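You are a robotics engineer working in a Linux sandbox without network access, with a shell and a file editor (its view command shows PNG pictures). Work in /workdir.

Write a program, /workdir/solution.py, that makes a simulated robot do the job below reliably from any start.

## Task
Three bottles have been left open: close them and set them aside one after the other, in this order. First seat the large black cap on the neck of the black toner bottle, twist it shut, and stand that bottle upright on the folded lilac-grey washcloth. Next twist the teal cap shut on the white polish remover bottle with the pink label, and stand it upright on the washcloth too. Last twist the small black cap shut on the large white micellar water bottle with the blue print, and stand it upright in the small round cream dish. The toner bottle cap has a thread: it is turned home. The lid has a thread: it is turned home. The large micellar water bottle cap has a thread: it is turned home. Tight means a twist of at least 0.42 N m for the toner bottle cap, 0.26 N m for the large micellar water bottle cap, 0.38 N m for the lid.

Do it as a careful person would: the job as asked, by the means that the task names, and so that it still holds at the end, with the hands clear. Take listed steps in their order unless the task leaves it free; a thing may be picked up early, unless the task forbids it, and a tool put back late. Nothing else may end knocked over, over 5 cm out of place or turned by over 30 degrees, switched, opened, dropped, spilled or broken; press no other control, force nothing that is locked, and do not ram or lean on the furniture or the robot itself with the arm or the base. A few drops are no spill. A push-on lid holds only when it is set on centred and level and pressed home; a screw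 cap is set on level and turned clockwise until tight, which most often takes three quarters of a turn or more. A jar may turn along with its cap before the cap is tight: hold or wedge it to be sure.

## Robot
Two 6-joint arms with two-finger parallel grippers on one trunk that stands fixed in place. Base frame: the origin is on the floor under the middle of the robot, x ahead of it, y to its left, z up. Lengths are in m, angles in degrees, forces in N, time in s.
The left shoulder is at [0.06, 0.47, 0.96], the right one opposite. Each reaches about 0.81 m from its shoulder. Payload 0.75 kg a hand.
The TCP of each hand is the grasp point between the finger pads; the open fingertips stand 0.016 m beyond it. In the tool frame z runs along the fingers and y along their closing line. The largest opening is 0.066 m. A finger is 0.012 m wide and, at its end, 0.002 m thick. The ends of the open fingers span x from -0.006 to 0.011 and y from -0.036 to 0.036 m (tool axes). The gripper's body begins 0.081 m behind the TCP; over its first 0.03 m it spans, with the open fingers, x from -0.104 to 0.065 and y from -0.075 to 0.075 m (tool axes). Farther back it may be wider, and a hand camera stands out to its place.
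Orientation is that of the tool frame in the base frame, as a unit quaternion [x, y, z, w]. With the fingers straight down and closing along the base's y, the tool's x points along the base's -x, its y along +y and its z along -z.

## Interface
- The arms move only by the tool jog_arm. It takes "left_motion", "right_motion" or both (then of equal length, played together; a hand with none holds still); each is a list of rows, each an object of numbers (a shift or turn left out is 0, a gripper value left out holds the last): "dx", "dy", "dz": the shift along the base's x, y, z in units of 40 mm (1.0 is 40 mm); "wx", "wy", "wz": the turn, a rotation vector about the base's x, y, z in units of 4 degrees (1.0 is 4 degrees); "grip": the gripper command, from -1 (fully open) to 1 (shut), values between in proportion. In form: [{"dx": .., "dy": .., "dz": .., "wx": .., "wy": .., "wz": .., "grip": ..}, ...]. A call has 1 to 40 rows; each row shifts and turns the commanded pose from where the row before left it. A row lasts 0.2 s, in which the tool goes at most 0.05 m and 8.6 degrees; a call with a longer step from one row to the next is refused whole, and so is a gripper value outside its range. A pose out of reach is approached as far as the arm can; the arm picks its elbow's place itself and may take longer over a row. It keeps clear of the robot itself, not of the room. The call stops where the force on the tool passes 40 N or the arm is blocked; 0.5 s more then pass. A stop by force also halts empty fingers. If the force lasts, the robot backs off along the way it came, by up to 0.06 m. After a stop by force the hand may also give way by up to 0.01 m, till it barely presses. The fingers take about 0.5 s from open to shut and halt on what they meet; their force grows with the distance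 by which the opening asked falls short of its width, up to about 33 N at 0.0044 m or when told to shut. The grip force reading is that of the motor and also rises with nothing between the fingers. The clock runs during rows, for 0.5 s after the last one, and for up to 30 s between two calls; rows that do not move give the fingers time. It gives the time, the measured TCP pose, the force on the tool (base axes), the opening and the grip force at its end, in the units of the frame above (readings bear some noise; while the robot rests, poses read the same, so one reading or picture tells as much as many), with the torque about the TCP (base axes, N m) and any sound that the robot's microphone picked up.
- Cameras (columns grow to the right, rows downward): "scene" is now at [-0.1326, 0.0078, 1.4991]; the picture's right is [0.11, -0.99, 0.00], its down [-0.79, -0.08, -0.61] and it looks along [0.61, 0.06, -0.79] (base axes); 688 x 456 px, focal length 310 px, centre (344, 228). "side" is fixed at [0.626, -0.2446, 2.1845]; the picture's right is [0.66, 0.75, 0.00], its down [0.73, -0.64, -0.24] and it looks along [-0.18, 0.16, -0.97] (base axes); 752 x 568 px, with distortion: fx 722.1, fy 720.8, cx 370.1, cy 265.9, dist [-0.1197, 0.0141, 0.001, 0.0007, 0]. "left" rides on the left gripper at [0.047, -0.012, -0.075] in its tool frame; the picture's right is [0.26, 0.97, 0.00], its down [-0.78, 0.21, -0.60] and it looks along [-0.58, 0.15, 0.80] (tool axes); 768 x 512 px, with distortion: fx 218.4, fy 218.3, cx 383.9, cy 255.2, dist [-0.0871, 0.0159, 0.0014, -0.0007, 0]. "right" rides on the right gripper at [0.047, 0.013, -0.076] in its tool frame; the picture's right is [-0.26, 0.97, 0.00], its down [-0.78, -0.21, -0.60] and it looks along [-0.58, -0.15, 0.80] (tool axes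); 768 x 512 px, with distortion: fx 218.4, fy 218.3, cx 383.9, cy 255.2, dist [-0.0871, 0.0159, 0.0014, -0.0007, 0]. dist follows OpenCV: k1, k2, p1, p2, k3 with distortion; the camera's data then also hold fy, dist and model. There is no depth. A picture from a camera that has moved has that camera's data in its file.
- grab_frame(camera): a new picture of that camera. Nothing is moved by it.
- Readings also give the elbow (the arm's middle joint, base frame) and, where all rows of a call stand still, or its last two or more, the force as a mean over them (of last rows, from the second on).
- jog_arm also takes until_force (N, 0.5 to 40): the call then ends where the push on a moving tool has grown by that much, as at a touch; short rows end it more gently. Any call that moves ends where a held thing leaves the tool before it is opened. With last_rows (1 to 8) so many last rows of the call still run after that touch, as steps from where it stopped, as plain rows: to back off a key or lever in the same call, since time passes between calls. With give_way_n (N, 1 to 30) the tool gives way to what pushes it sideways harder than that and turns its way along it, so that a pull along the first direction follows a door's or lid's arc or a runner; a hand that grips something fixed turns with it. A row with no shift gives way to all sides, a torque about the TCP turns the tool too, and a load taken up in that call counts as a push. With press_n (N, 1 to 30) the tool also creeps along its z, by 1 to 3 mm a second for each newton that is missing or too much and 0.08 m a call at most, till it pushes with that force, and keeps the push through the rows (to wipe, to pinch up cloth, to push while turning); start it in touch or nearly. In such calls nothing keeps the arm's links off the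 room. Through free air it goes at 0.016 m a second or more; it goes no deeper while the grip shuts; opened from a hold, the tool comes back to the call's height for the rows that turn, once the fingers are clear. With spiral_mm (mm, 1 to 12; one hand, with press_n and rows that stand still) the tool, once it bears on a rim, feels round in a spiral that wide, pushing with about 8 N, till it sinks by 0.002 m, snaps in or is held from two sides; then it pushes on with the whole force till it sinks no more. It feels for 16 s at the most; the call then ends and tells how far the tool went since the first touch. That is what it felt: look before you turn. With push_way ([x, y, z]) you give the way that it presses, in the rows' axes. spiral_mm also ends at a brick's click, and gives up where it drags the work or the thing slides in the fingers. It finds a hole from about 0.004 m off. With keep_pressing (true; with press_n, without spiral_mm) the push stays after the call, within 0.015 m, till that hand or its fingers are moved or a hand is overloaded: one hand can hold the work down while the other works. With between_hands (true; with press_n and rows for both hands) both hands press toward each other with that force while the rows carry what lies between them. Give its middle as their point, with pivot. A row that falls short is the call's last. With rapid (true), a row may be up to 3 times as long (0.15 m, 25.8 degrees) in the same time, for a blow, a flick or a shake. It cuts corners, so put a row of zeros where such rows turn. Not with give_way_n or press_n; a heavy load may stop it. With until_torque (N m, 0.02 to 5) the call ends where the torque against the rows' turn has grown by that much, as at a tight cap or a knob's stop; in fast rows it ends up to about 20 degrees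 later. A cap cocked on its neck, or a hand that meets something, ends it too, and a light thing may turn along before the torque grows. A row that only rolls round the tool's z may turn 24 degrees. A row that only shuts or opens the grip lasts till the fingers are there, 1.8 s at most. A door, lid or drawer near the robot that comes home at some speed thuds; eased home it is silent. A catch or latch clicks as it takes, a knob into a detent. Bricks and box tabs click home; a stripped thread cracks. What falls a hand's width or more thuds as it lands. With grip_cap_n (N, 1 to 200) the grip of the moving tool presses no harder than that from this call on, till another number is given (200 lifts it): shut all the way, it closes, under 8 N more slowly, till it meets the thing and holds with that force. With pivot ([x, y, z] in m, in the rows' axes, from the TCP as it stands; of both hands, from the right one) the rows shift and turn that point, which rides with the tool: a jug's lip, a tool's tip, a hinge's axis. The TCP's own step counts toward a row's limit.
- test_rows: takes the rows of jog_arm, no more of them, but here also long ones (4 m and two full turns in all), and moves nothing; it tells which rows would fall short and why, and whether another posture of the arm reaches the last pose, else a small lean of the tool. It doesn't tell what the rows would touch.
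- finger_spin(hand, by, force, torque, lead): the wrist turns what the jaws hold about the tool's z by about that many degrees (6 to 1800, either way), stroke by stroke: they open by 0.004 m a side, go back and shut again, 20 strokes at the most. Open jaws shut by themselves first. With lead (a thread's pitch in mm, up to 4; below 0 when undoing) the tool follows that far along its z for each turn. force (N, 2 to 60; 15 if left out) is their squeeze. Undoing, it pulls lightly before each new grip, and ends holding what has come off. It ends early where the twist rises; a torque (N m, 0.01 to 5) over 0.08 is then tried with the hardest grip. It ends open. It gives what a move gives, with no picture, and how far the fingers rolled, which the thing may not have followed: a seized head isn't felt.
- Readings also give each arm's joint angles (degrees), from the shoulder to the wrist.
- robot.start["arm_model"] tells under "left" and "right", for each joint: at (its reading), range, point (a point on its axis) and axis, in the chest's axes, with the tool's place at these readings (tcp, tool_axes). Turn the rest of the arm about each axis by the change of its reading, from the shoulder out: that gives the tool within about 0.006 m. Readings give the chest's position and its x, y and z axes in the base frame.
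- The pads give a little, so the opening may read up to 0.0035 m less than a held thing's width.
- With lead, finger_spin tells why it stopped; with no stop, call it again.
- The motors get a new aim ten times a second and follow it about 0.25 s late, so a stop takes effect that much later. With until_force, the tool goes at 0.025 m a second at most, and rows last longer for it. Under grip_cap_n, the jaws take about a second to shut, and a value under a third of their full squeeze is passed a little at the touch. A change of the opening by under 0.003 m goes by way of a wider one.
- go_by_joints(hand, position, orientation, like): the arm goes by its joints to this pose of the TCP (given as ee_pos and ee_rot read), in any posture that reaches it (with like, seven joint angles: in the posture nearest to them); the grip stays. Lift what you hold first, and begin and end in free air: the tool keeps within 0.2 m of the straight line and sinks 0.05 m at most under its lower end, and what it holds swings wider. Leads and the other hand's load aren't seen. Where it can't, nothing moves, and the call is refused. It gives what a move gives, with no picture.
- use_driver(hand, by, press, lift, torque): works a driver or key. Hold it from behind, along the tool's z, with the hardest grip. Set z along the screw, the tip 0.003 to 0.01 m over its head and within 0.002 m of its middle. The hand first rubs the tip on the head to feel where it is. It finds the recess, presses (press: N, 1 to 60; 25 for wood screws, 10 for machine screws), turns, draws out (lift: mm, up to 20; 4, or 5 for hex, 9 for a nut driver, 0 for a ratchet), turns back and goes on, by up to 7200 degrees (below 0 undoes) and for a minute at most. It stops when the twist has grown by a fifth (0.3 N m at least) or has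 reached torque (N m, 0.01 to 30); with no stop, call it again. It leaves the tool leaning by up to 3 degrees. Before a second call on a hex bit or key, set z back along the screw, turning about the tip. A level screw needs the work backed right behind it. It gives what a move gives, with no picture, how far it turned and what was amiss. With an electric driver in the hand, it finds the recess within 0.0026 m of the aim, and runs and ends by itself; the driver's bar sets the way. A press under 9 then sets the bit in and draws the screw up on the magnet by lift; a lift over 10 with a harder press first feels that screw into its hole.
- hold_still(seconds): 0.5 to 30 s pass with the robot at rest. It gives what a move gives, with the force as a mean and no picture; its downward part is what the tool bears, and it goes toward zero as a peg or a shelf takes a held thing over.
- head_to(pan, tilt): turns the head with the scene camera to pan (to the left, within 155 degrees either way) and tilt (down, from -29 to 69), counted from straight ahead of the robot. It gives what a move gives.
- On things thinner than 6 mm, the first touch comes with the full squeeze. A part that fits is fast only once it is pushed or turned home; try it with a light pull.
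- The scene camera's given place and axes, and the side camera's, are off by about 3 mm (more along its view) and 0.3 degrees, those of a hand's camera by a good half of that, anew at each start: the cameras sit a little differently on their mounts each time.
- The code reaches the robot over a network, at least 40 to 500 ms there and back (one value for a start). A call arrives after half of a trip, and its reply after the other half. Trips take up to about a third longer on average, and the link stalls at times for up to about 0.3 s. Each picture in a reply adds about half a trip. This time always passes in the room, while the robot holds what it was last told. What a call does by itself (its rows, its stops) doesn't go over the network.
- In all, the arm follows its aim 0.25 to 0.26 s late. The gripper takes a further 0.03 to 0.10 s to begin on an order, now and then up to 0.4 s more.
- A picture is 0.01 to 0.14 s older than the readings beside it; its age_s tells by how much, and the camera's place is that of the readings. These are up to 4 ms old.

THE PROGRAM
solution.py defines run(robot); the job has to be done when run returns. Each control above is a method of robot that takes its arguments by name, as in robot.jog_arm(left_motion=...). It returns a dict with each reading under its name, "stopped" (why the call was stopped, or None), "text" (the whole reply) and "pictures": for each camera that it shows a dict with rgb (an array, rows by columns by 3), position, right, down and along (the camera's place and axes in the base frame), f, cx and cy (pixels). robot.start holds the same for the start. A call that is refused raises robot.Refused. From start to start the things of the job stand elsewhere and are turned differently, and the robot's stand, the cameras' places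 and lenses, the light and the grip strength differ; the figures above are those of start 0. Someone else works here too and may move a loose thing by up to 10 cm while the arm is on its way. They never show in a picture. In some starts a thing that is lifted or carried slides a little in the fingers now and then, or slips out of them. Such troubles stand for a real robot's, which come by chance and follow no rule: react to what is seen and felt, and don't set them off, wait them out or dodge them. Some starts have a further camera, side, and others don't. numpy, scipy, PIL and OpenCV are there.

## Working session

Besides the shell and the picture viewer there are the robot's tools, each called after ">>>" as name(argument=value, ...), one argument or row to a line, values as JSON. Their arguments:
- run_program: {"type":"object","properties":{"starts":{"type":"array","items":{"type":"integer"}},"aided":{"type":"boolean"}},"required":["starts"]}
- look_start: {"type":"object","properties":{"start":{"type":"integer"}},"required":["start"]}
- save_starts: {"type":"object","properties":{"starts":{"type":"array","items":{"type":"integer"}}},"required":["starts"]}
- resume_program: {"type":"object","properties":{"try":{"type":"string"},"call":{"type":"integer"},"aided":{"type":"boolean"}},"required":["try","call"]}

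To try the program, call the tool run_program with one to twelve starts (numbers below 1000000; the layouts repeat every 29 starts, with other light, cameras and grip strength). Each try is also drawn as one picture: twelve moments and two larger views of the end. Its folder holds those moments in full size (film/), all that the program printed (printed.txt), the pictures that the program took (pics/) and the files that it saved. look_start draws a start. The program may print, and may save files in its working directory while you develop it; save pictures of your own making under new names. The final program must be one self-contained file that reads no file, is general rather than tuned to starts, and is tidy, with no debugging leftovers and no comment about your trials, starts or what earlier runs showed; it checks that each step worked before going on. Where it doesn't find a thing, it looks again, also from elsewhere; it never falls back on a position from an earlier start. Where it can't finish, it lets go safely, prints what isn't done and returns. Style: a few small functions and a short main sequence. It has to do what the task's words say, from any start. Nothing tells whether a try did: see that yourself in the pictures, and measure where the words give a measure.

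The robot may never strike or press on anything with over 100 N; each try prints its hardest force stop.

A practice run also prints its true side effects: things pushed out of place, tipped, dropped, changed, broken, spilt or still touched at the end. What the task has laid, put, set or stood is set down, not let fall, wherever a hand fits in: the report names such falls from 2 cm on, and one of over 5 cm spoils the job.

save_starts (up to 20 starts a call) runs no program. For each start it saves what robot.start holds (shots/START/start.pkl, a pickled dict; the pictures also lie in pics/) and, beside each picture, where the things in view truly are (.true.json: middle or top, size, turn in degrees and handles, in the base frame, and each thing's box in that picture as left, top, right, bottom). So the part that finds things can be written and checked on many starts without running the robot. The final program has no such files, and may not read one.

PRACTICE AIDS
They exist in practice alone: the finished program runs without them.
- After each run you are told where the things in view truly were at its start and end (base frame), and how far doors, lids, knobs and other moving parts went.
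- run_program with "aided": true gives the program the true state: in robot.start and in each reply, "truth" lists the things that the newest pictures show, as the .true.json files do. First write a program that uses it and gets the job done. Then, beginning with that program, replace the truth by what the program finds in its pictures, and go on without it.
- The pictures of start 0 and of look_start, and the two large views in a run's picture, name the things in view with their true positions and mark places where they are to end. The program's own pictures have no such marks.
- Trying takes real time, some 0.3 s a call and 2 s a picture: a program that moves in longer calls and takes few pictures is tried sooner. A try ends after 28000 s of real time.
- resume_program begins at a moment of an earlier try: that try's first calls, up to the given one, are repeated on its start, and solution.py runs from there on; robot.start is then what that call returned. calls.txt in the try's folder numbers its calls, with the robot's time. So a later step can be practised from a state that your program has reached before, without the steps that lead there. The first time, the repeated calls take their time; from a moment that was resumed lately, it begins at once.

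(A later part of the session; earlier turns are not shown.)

View /workdir/v.png

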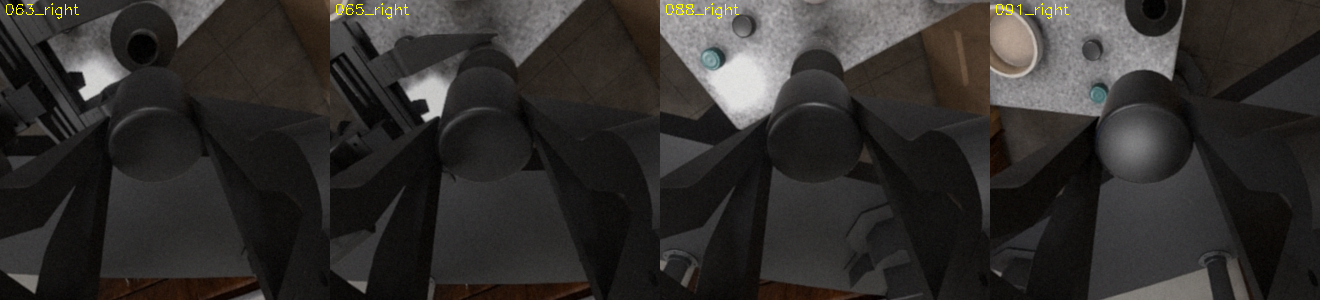

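>>> run_program(
  starts=[2040,2041,2042,2044,2045,2047,2048,2050,2051,2052],
)

```text
start 2040: the program ran to its end; ended at 530 s after 329 calls; force stops 0; side effects: none; picture: runs/042_start2040/film.png
truly, at the start (base frame, m): toner bottle middle [0.336, -0.187, 0.898], turned -135.0 degrees; washcloth middle [0.554, 0.141, 0.825], its own corners [[0.618, 0.286, 0.823], [0.403, 0.107, 0.823], [0.405, 0.1, 0.829], [0.62, 0.28, 0.829]], 53% lying open; polish remover bottle middle [0.462, -0.245, 0.886], turned 59.0 degrees; large micellar water bottle middle [0.503, -0.349, 0.887], turned 140.0 degrees; trinket dish middle [0.396, -0.02, 0.837], turned -48.0 degrees; toner bottle cap middle [0.269, -0.113, 0.84], turned -135.0 degrees; large micellar water bottle cap middle [0.361, -0.106, 0.829], turned -135.0 degrees; lid middle [0.311, -0.071, 0.829], turned -135.0 degrees; door knob middle [0.534, -0.626, 0.977], turned to -0.0 degrees (shut 0.0, open 50.0)
truly, at the end (base frame, m): toner bottle middle [0.585, 0.177, 0.906], turned -103.0 degrees; washcloth middle [0.554, 0.141, 0.825], its own corners [[0.618, 0.286, 0.823], [0.403, 0.107, 0.823], [0.406, 0.101, 0.829], [0.62, 0.28, 0.829]], 53% lying open; polish remover bottle middle [0.521, 0.117, 0.895], turned 103.0 degrees; large micellar water bottle middle [0.396, -0.021, 0.892], turned -178.0 degrees; trinket dish middle [0.396, -0.02, 0.837], turned -48.0 degrees; toner bottle cap middle [0.586, 0.177, 0.99], turned 102.0 degrees; lid middle [0.522, 0.116, 0.956], turned 26.0 degrees; large micellar water bottle cap middle [0.396, -0.021, 0.954], turned 134.0 degrees; door knob middle [0.534, -0.626, 0.977], turned to -0.0 degrees (shut 0.0, open 50.0);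 fitness watch middle [0.657, 0.835, 0.829], turned -75.0 degrees
truly, parts that move: door knob turns from 0 (shut) to 50 (open) degrees: -0 at the start, -0 to -0 on the way, -0 at the end; cold tap turns from 0 (shut) to 120 (open) degrees: 0 at the start, 0 to 0 on the way, 0 at the end; hot tap turns from 0 (shut) to 120 (open) degrees: 0 at the start, 0 to 0 on the way, 0 at the end

start 2041: the program ran to its end; ended at 605 s after 345 calls; force stops 0; side effects: none; picture: runs/042_start2041/film.png
truly, at the start (base frame, m): toner bottle middle [0.342, -0.194, 0.898], turned 55.0 degrees; washcloth middle [0.589, 0.106, 0.825], its own corners [[0.654, 0.251, 0.823], [0.438, 0.071, 0.823], [0.441, 0.065, 0.829], [0.656, 0.245, 0.829]], 53% lying open; polish remover bottle middle [0.486, -0.219, 0.886], turned -38.0 degrees; large micellar water bottle middle [0.512, -0.31, 0.887], turned 100.0 degrees; trinket dish middle [0.472, -0.085, 0.837], turned -138.0 degrees; lid middle [0.346, -0.106, 0.829], turned -135.0 degrees; toner bottle cap middle [0.304, -0.148, 0.84], turned -135.0 degrees; large micellar water bottle cap middle [0.396, -0.141, 0.829], turned -135.0 degrees
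truly, at the end (base frame, m): toner bottle middle [0.623, 0.129, 0.906], turned 82.0 degrees; washcloth middle [0.589, 0.106, 0.825], its own corners [[0.654, 0.251, 0.823], [0.438, 0.071, 0.823], [0.441, 0.065, 0.829], [0.656, 0.245, 0.829]], 52% lying open; polish remover bottle middle [0.563, 0.072, 0.895], turned -18.0 degrees; large micellar water bottle middle [0.473, -0.088, 0.892], turned 140.0 degrees; trinket dish middle [0.472, -0.085, 0.837], turned -138.0 degrees; toner bottle cap middle [0.623, 0.13, 0.99], turned 71.0 degrees; large micellar water bottle cap middle [0.473, -0.088, 0.954], turned 171.0 degrees; lid middle [0.563, 0.072, 0.956], turned 173.0 degrees; fitness watch middle [0.693, 0.799, 0.829], turned -75.0 degrees
truly, parts that move: door knob turns from 0 (shut) to 50 (open) degrees: -0 at the start, -0 to -0 on the way, -0 at the end; cold tap turns from 0 (shut) to 120 (open) degrees: 0 at the start, 0 to 0 on the way, 0 at the end; hot tap turns from 0 (shut) to 120 (open) degrees: 0 at the start, 0 to 0 on the way, 0 at the end; floss box lid turns from 0 (shut) to 110 (open) degrees: -0 at the start, -0 to -0 on the way, -0 at the end

start 2042: the program ran to its end; ended at 604 s after 353 calls; force stops 0; side effects: none; picture: runs/042_start2042/film.png
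truly, at the start (base frame, m): toner bottle middle [0.407, -0.187, 0.898], turned -135.0 degrees; washcloth middle [0.625, 0.141, 0.825], its own corners [[0.689, 0.286, 0.823], [0.474, 0.107, 0.823], [0.476, 0.1, 0.829], [0.691, 0.28, 0.829]], 53% lying open; polish remover bottle middle [0.511, -0.141, 0.886], turned -137.0 degrees; large micellar water bottle middle [0.544, -0.296, 0.887], turned -103.0 degrees; trinket dish middle [0.457, -0.008, 0.837], turned -106.0 degrees; toner bottle cap middle [0.339, -0.113, 0.84], turned -135.0 degrees; lid middle [0.382, -0.071, 0.829], turned -135.0 degrees; large micellar water bottle cap middle [0.431, -0.106, 0.829], turned -135.0 degrees
truly, at the end (base frame, m): toner bottle middle [0.665, 0.18, 0.906], turned -99.0 degrees; washcloth middle [0.625, 0.141, 0.825], its own corners [[0.689, 0.286, 0.823], [0.474, 0.107, 0.823], [0.476, 0.101, 0.829], [0.691, 0.28, 0.829]], 53% lying open; polish remover bottle middle [0.605, 0.123, 0.895], turned -97.0 degrees; large micellar water bottle middle [0.458, -0.01, 0.892], turned -61.0 degrees; trinket dish middle [0.457, -0.009, 0.837], turned -106.0 degrees; toner bottle cap middle [0.666, 0.18, 0.99], turned 78.0 degrees; lid middle [0.604, 0.123, 0.956], turned 138.0 degrees; large micellar water bottle cap middle [0.458, -0.01, 0.954], turned -169.0 degrees
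truly, parts that move: door knob turns from 0 (shut) to 50 (open) degrees: -0 at the start, -0 to -0 on the way, -0 at the end; cold tap turns from 0 (shut) to 120 (open) degrees: 0 at the start, 0 to 0 on the way, 0 at the end; hot tap turns from 0 (shut) to 120 (open) degrees: 0 at the start, 0 to 0 on the way, 0 at the end; floss box lid turns from 0 (shut) to 110 (open) degrees: -0 at the start, -0 to -0 on the way, -0 at the end

start 2044: the program ran to its end; ended at 586 s after 322 calls; force stops 0; side effects: none; picture: runs/042_start2044/film.png
truly, at the start (base frame, m): toner bottle middle [0.351, -0.221, 0.898], turned 144.0 degrees; washcloth middle [0.589, 0.106, 0.825], its own corners [[0.654, 0.251, 0.823], [0.438, 0.071, 0.823], [0.441, 0.065, 0.829], [0.656, 0.245, 0.829]], 53% lying open; polish remover bottle middle [0.439, -0.206, 0.886], turned 106.0 degrees; large micellar water bottle middle [0.474, -0.327, 0.887], turned -75.0 degrees; trinket dish middle [0.45, -0.045, 0.837], turned -45.0 degrees; toner bottle cap middle [0.304, -0.148, 0.84], turned -135.0 degrees; large micellar water bottle cap middle [0.396, -0.141, 0.829], turned -135.0 degrees; door knob middle [0.57, -0.661, 0.977], turned to -0.0 degrees (shut 0.0, open 50.0); lid middle [0.346, -0.106, 0.829], turned -135.0 degrees
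truly, at the end (base frame, m): toner bottle middle [0.636, 0.139, 0.906], turned -176.0 degrees; washcloth middle [0.589, 0.106, 0.825], its own corners [[0.654, 0.251, 0.823], [0.439, 0.071, 0.823], [0.441, 0.065, 0.829], [0.656, 0.245, 0.829]], 53% lying open; polish remover bottle middle [0.576, 0.077, 0.895], turned 146.0 degrees; large micellar water bottle middle [0.454, -0.049, 0.892], turned -28.0 degrees; trinket dish middle [0.451, -0.045, 0.837], turned -45.0 degrees; toner bottle cap middle [0.636, 0.14, 0.99], turned 79.0 degrees; large micellar water bottle cap middle [0.454, -0.049, 0.954], turned -158.0 degrees; lid middle [0.575, 0.076, 0.956], turned 137.0 degrees; fitness watch middle [0.693, 0.799, 0.829], turned -75.0 degrees
truly, parts that move: door knob turns from 0 (shut) to 50 (open) degrees: -0 at the start, -0 to -0 on the way, -0 at the end; cold tap turns from 0 (shut) to 120 (open) degrees: 0 at the start, 0 to 0 on the way, 0 at the end; hot tap turns from 0 (shut) to 120 (open) degrees: 0 at the start, 0 to 0 on the way, 0 at the end; floss box lid turns from 0 (shut) to 110 (open) degrees: -0 at the start, -0 to -0 on the way, -0 at the end; latch bolt slides from 0 (shut) to 13 (open) mm: -0 at the start, -0 to -0 on the way, -0 at the end

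start 2045: the program ran to its end; ended at 462 s after 304 calls; force stops 0; side effects: none; picture: runs/042_start2045/film.png
truly, at the start (base frame, m): toner bottle middle [0.363, -0.139, 0.898], turned 133.0 degrees; washcloth middle [0.589, 0.177, 0.825], its own corners [[0.654, 0.322, 0.823], [0.438, 0.142, 0.823], [0.441, 0.136, 0.829], [0.656, 0.316, 0.829]], 53% lying open; polish remover bottle middle [0.464, -0.107, 0.886], turned 128.0 degrees; large micellar water bottle middle [0.49, -0.274, 0.887], turned 41.0 degrees; trinket dish middle [0.462, 0.017, 0.837], turned -139.0 degrees; toner bottle cap middle [0.304, -0.078, 0.84], turned -135.0 degrees; lid middle [0.346, -0.035, 0.829], turned -135.0 degrees; large micellar water bottle cap middle [0.396, -0.071, 0.829], turned -135.0 degrees
truly, at the end (base frame, m): toner bottle middle [0.625, 0.212, 0.906], turned 171.0 degrees; washcloth middle [0.59, 0.177, 0.825], its own corners [[0.654, 0.322, 0.823], [0.439, 0.142, 0.823], [0.441, 0.136, 0.829], [0.656, 0.316, 0.829]], 52% lying open; polish remover bottle middle [0.557, 0.161, 0.895], turned 152.0 degrees; large micellar water bottle middle [0.46, 0.017, 0.892], turned 69.0 degrees; trinket dish middle [0.462, 0.017, 0.837], turned -139.0 degrees; toner bottle cap middle [0.625, 0.212, 0.99], turned 98.0 degrees; lid middle [0.557, 0.162, 0.956], turned 81.0 degrees; door knob middle [0.57, -0.591, 0.977], turned to -0.0 degrees (shut 0.0, open 50.0)
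truly, parts that move: door knob turns from 0 (shut) to 50 (open) degrees: -0 at the start, -0 to -0 on the way, -0 at the end; cold tap turns from 0 (shut) to 120 (open) degrees: 0 at the start, 0 to 0 on the way, 0 at the end; hot tap turns from 0 (shut) to 120 (open) degrees: 0 at the start, 0 to 0 on the way, 0 at the end; floss box lid turns from 0 (shut) to 110 (open) degrees: -0 at the start, -0 to -0 on the way, -0 at the end; latch bolt slides from 0 (shut) to 13 (open) mm: -0 at the start, -0 to -0 on the way, -0 at the end

start 2047: the program ran to its end; ended at 716 s after 392 calls; force stops 0; side effects: none; picture: runs/042_start2047/film.png
truly, at the start (base frame, m): toner bottle middle [0.33, -0.102, 0.898], turned -81.0 degrees; washcloth middle [0.554, 0.212, 0.825], its own corners [[0.618, 0.357, 0.823], [0.403, 0.177, 0.823], [0.405, 0.171, 0.829], [0.62, 0.351, 0.829]], 53% lying open; polish remover bottle middle [0.458, -0.09, 0.886], turned 139.0 degrees; large micellar water bottle middle [0.472, -0.204, 0.887], turned 59.0 degrees; trinket dish middle [0.422, 0.038, 0.837], turned -45.0 degrees; lid middle [0.311, 0.0, 0.829], turned -135.0 degrees; toner bottle cap middle [0.269, -0.042, 0.84], turned -135.0 degrees; large micellar water bottle cap middle [0.361, -0.035, 0.829], turned -135.0 degrees
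truly, at the end (base frame, m): toner bottle middle [0.588, 0.248, 0.906], turned -42.0 degrees; washcloth middle [0.554, 0.212, 0.825], its own corners [[0.618, 0.357, 0.823], [0.403, 0.178, 0.823], [0.406, 0.172, 0.829], [0.62, 0.351, 0.829]], 53% lying open; polish remover bottle middle [0.528, 0.195, 0.895], turned 174.0 degrees; large micellar water bottle middle [0.422, 0.037, 0.892], turned 79.0 degrees; trinket dish middle [0.422, 0.038, 0.837], turned -45.0 degrees; toner bottle cap middle [0.588, 0.249, 0.99], turned 113.0 degrees; lid middle [0.529, 0.195, 0.956], turned 88.0 degrees; door knob middle [0.534, -0.555, 0.977], turned to -0.0 degrees (shut 0.0, open 50.0); room door middle [0.309, -0.781, 1.029], turned to 0.0 degrees (shut 0.0, open 92.0); large micellar water bottle cap middle [0.422, 0.037, 0.954], turned 88.0 degrees
truly, parts that move: door knob turns from 0 (shut) to 50 (open) degrees: -0 at the start, -0 to -0 on the way, -0 at the end; room door turns from 0 (shut) to 92 (open) degrees: 0 at the start, 0 to 0 on the way, 0 at the end; cold tap turns from 0 (shut) to 120 (open) degrees: 0 at the start, 0 to 0 on the way, 0 at the end; hot tap turns from 0 (shut) to 120 (open) degrees: 0 at the start, 0 to 0 on the way, 0 at the end; floss box lid turns from 0 (shut) to 110 (open) degrees: -0 at the start, -0 to -0 on the way, -0 at the end
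Trouble: the small black cap did not screw home

start 2048: the program ran to its end; ended at 575 s after 316 calls; force stops 0; side effects: none; picture: runs/042_start2048/film.png
truly, at the start (base frame, m): toner bottle middle [0.385, -0.159, 0.898], turned -58.0 degrees; washcloth middle [0.589, 0.177, 0.825], its own corners [[0.654, 0.322, 0.823], [0.438, 0.142, 0.823], [0.441, 0.136, 0.829], [0.656, 0.316, 0.829]], 53% lying open; polish remover bottle middle [0.468, -0.124, 0.886], turned -178.0 degrees; large micellar water bottle middle [0.509, -0.263, 0.887], turned 98.0 degrees; trinket dish middle [0.422, 0.039, 0.837], turned -158.0 degrees; toner bottle cap middle [0.304, -0.078, 0.84], turned -135.0 degrees; lid middle [0.346, -0.035, 0.829], turned -135.0 degrees; large micellar water bottle cap middle [0.396, -0.071, 0.829], turned -135.0 degrees; door knob middle [0.57, -0.591, 0.977], turned to -0.0 degrees (shut 0.0, open 50.0)
truly, at the end (base frame, m): toner bottle middle [0.626, 0.212, 0.906], turned -20.0 degrees; washcloth middle [0.59, 0.176, 0.825], its own corners [[0.654, 0.321, 0.823], [0.439, 0.142, 0.823], [0.441, 0.136, 0.829], [0.656, 0.315, 0.829]], 52% lying open; polish remover bottle middle [0.564, 0.155, 0.895], turned -148.0 degrees; large micellar water bottle middle [0.423, 0.035, 0.892], turned 144.0 degrees; trinket dish middle [0.422, 0.039, 0.837], turned -158.0 degrees; toner bottle cap middle [0.626, 0.213, 0.99], turned 108.0 degrees; lid middle [0.563, 0.156, 0.956], turned 82.0 degrees; door knob middle [0.57, -0.591, 0.977], turned to -0.0 degrees (shut 0.0, open 50.0); large micellar water bottle cap middle [0.423, 0.035, 0.954], turned -155.0 degrees
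truly, parts that move: door knob turns from 0 (shut) to 50 (open) degrees: -0 at the start, -0 to -0 on the way, -0 at the end; cold tap turns from 0 (shut) to 120 (open) degrees: 0 at the start, 0 to 0 on the way, 0 at the end; hot tap turns from 0 (shut) to 120 (open) degrees: 0 at the start, 0 to 0 on the way, 0 at the end; floss box lid turns from 0 (shut) to 110 (open) degrees: -0 at the start, -0 to -0 on the way, -0 at the end

start 2050: the program ran to its end; ended at 485 s after 326 calls; force stops 0; side effects: none; picture: runs/042_start2050/film.png
truly, at the start (base frame, m): toner bottle middle [0.314, -0.105, 0.898], turned -22.0 degrees; washcloth middle [0.554, 0.212, 0.825], its own corners [[0.618, 0.357, 0.823], [0.403, 0.177, 0.823], [0.405, 0.171, 0.829], [0.62, 0.351, 0.829]], 53% lying open; polish remover bottle middle [0.442, -0.115, 0.886], turned -27.0 degrees; large micellar water bottle middle [0.434, -0.221, 0.887], turned -169.0 degrees; trinket dish middle [0.428, 0.049, 0.837], turned 118.0 degrees; lid middle [0.311, 0.0, 0.829], turned -135.0 degrees; toner bottle cap middle [0.269, -0.042, 0.84], turned -135.0 degrees; large micellar water bottle cap middle [0.361, -0.035, 0.829], turned -135.0 degrees
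truly, at the end (base frame, m): toner bottle middle [0.606, 0.251, 0.906], turned 22.0 degrees; washcloth middle [0.554, 0.212, 0.825], its own corners [[0.618, 0.357, 0.823], [0.404, 0.177, 0.823], [0.406, 0.171, 0.829], [0.62, 0.351, 0.829]], 52% lying open; polish remover bottle middle [0.542, 0.196, 0.895], turned 32.0 degrees; large micellar water bottle middle [0.426, 0.05, 0.892], turned -156.0 degrees; trinket dish middle [0.428, 0.049, 0.837], turned 118.0 degrees; toner bottle cap middle [0.606, 0.251, 0.99], turned 120.0 degrees; lid middle [0.542, 0.196, 0.956], turned 96.0 degrees; door knob middle [0.534, -0.555, 0.977], turned to -0.0 degrees (shut 0.0, open 50.0); large micellar water bottle cap middle [0.426, 0.05, 0.954], turned 103.0 degrees; room door middle [0.309, -0.781, 1.029], turned to 0.0 degrees (shut 0.0, open 92.0)
truly, parts that move: door knob turns from 0 (shut) to 50 (open) degrees: -0 at the start, -0 to -0 on the way, -0 at the end; room door turns from 0 (shut) to 92 (open) degrees: 0 at the start, 0 to 0 on the way, 0 at the end; cold tap turns from 0 (shut) to 120 (open) degrees: 0 at the start, 0 to 0 on the way, 0 at the end; hot tap turns from 0 (shut) to 120 (open) degrees: 0 at the start, 0 to 0 on the way, 0 at the end; floss box lid turns from 0 (shut) to 110 (open) degrees: -0 at the start, -0 to -0 on the way, -0 at the end; latch bolt slides from 0 (shut) to 13 (open) mm: -0 at the start, -0 to -0 on the way, -0 at the end

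start 2051: the program ran to its end; ended at 542 s after 311 calls; force stops 0; side effects: none; picture: runs/042_start2051/film.png
truly, at the start (base frame, m): toner bottle middle [0.367, -0.128, 0.898], turned -3.0 degrees; washcloth middle [0.589, 0.177, 0.825], its own corners [[0.654, 0.322, 0.823], [0.438, 0.142, 0.823], [0.441, 0.136, 0.829], [0.656, 0.316, 0.829]], 53% lying open; polish remover bottle middle [0.508, -0.17, 0.886], turned -75.0 degrees; large micellar water bottle middle [0.538, -0.292, 0.887], turned 171.0 degrees; trinket dish middle [0.428, 0.033, 0.837], turned 159.0 degrees; toner bottle cap middle [0.304, -0.078, 0.84], turned -135.0 degrees; lid middle [0.346, -0.035, 0.829], turned -135.0 degrees; large micellar water bottle cap middle [0.396, -0.071, 0.829], turned -135.0 degrees
truly, at the end (base frame, m): toner bottle middle [0.628, 0.209, 0.906], turned 33.0 degrees; washcloth middle [0.59, 0.177, 0.825], its own corners [[0.654, 0.322, 0.823], [0.439, 0.142, 0.823], [0.441, 0.136, 0.829], [0.656, 0.316, 0.829]], 52% lying open; polish remover bottle middle [0.566, 0.149, 0.895], turned -37.0 degrees; large micellar water bottle middle [0.427, 0.033, 0.892], turned -154.0 degrees; trinket dish middle [0.428, 0.033, 0.837], turned 159.0 degrees; toner bottle cap middle [0.628, 0.21, 0.99], turned 93.0 degrees; lid middle [0.565, 0.148, 0.956], turned 173.0 degrees; door knob middle [0.57, -0.591, 0.977], turned to -0.0 degrees (shut 0.0, open 50.0)
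truly, parts that move: door knob turns from 0 (shut) to 50 (open) degrees: -0 at the start, -0 to -0 on the way, -0 at the end; cold tap turns from 0 (shut) to 120 (open) degrees: 0 at the start, 0 to 0 on the way, 0 at the end; hot tap turns from 0 (shut) to 120 (open) degrees: 0 at the start, 0 to 0 on the way, 0 at the end; floss box lid turns from 0 (shut) to 110 (open) degrees: -0 at the start, -0 to -0 on the way, -0 at the end

start 2052: the program ran to its end; ended at 481 s after 313 calls; force stops 0; side effects: none; picture: runs/042_start2052/film.png
truly, at the start (base frame, m): toner bottle middle [0.332, -0.161, 0.898], turned -4.0 degrees; washcloth middle [0.554, 0.141, 0.825], its own corners [[0.618, 0.286, 0.823], [0.403, 0.107, 0.823], [0.405, 0.1, 0.829], [0.62, 0.28, 0.829]], 53% lying open; polish remover bottle middle [0.428, -0.142, 0.886], turned 64.0 degrees; large micellar water bottle middle [0.467, -0.264, 0.887], turned 128.0 degrees; trinket dish middle [0.393, -0.006, 0.837], turned 134.0 degrees; lid middle [0.311, -0.071, 0.829], turned -135.0 degrees; toner bottle cap middle [0.269, -0.113, 0.84], turned -135.0 degrees; large micellar water bottle cap middle [0.361, -0.106, 0.829], turned -135.0 degrees
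truly, at the end (base frame, m): toner bottle middle [0.592, 0.164, 0.906], turned 28.0 degrees; washcloth middle [0.554, 0.141, 0.825], its own corners [[0.618, 0.286, 0.823], [0.403, 0.107, 0.823], [0.406, 0.101, 0.829], [0.62, 0.28, 0.829]], 52% lying open; polish remover bottle middle [0.532, 0.108, 0.895], turned 88.0 degrees; large micellar water bottle middle [0.396, -0.009, 0.892], turned 173.0 degrees; trinket dish middle [0.393, -0.006, 0.837], turned 134.0 degrees; toner bottle cap middle [0.592, 0.165, 0.99], turned 91.0 degrees; lid middle [0.533, 0.108, 0.956], turned -162.0 degrees; large micellar water bottle cap middle [0.396, -0.009, 0.954], turned -153.0 degrees; door knob middle [0.534, -0.626, 0.977], turned to -0.0 degrees (shut 0.0, open 50.0); fitness watch middle [0.657, 0.835, 0.829], turned -75.0 degrees
truly, parts that move: door knob turns from 0 (shut) to 50 (open) degrees: -0 at the start, -0 to -0 on the way, -0 at the end; cold tap turns from 0 (shut) to 120 (open) degrees: 0 at the start, 0 to 0 on the way, 0 at the end; hot tap turns from 0 (shut) to 120 (open) degrees: 0 at the start, 0 to 0 on the way, 0 at the end; floss box lid turns from 0 (shut) to 110 (open) degrees: -0 at the start, -0 to -0 on the way, -0 at the end
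```

```bash
cd /workdir && python3 - <<'E'
import cv2,glob,numpy as np
ims=[]
for d in sorted(glob.glob('runs/04[012]_*')):
    im=cv2.imread(sorted(glob.glob(d+'/pics/*_scene.png'))[-1])[105:275,195:365]; im=cv2.resize(im,(210,210),interpolation=cv2.INTER_CUBIC); cv2.putText(im,d[-4:],(4,204),0,.5,(0,255,255),1); ims.append(im)
while len(ims)%7: ims.append(ims[0]*0)
cv2.imwrite('v.png',np.vstack([np.hstack(ims[i:i+7]) for i in range(0,len(ims),7)]))
E
md5sum solution.py runs/042_start2052/solution.py runs/040_start2024/solution.py; grep -H . runs/04[012]_*/printed.txt | cut -c10-; grep -n "print(\|open(\|truth\|pickle" solution.py
```

```text
0031f8320c2290c32fa2e43846ac503d  solution.py
0031f8320c2290c32fa2e43846ac503d  runs/042_start2052/solution.py
0031f8320c2290c32fa2e43846ac503d  runs/040_start2024/solution.py
start2024/printed.txt:Trouble: the left hand has no firm hold of the micellar water bottle
start2026/printed.txt:Trouble: the dish has been moved
start2026/printed.txt:Trouble: the left hand has no firm hold of the micellar water bottle
start2055/printed.txt:Trouble: the small black cap has slipped
start2055/printed.txt:Trouble: the left hand has no firm hold of the micellar water bottle
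start2029/printed.txt:Trouble: the large black cap did not screw home
start2029/printed.txt:Trouble: the right hand has no firm hold of the polish remover bottle
start2030/printed.txt:Trouble: the dish has been moved
start2036/printed.txt:Trouble: the dish has been moved
start2037/printed.txt:Trouble: the large black cap has slipped
start2047/printed.txt:Trouble: the small black cap did not screw home
1288:        print("Trouble:", trouble)
1298:        print(f"Not done: the {bottle} is", "not closed" if cap in world.things else "closed, but was not seen at its place")
```

View /workdir/v.png

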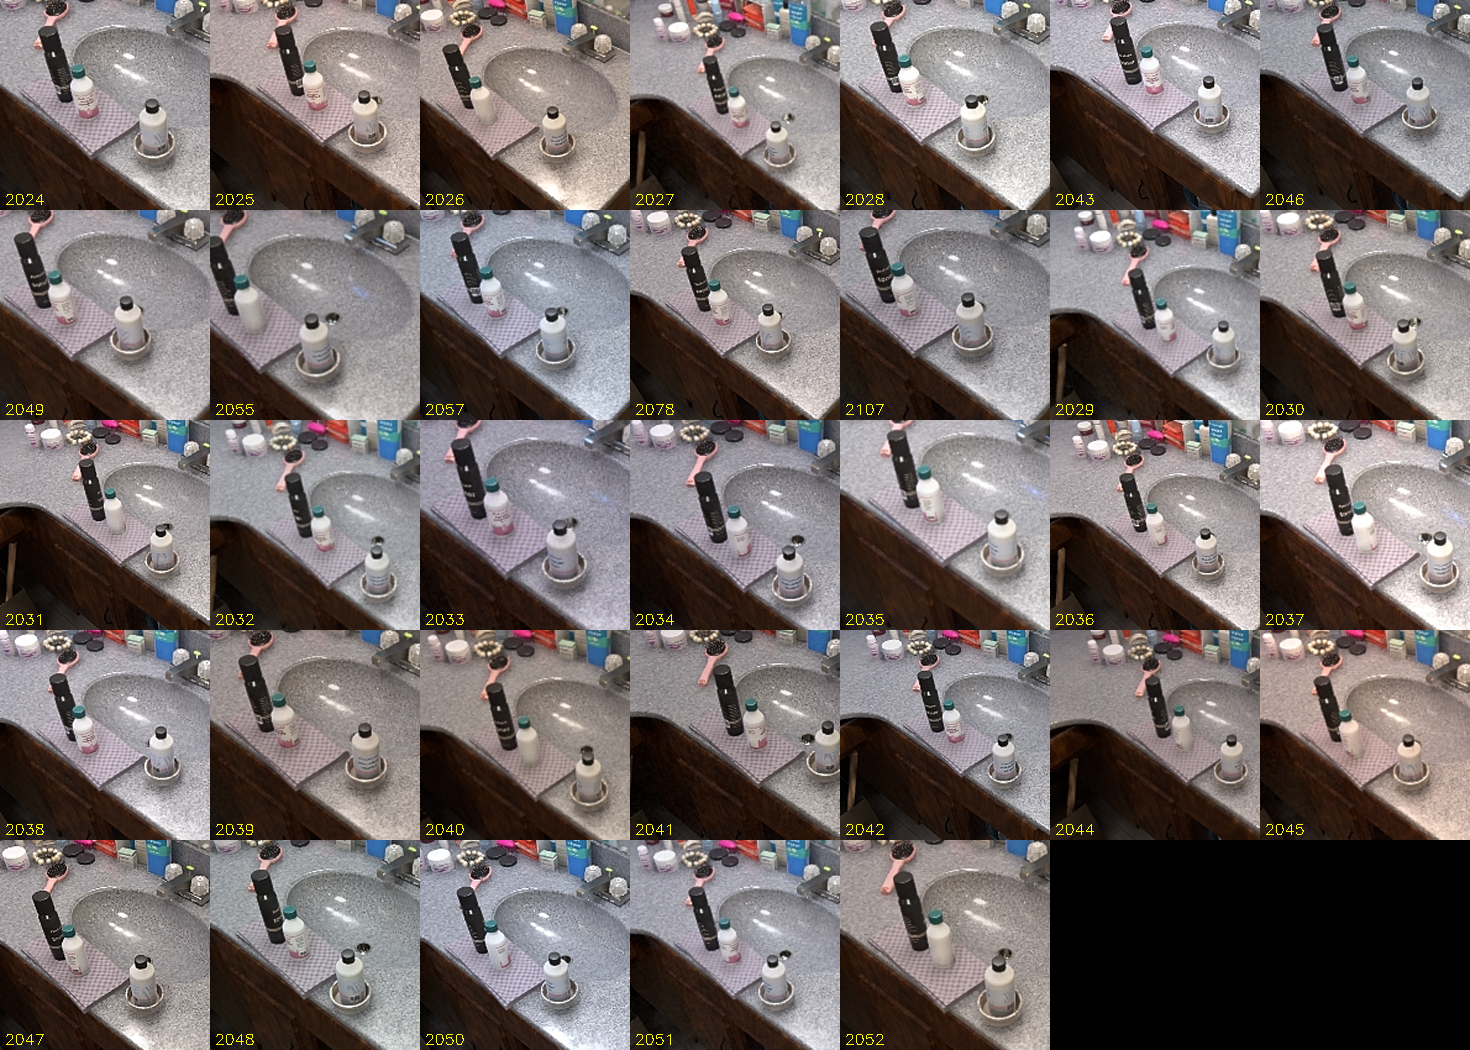

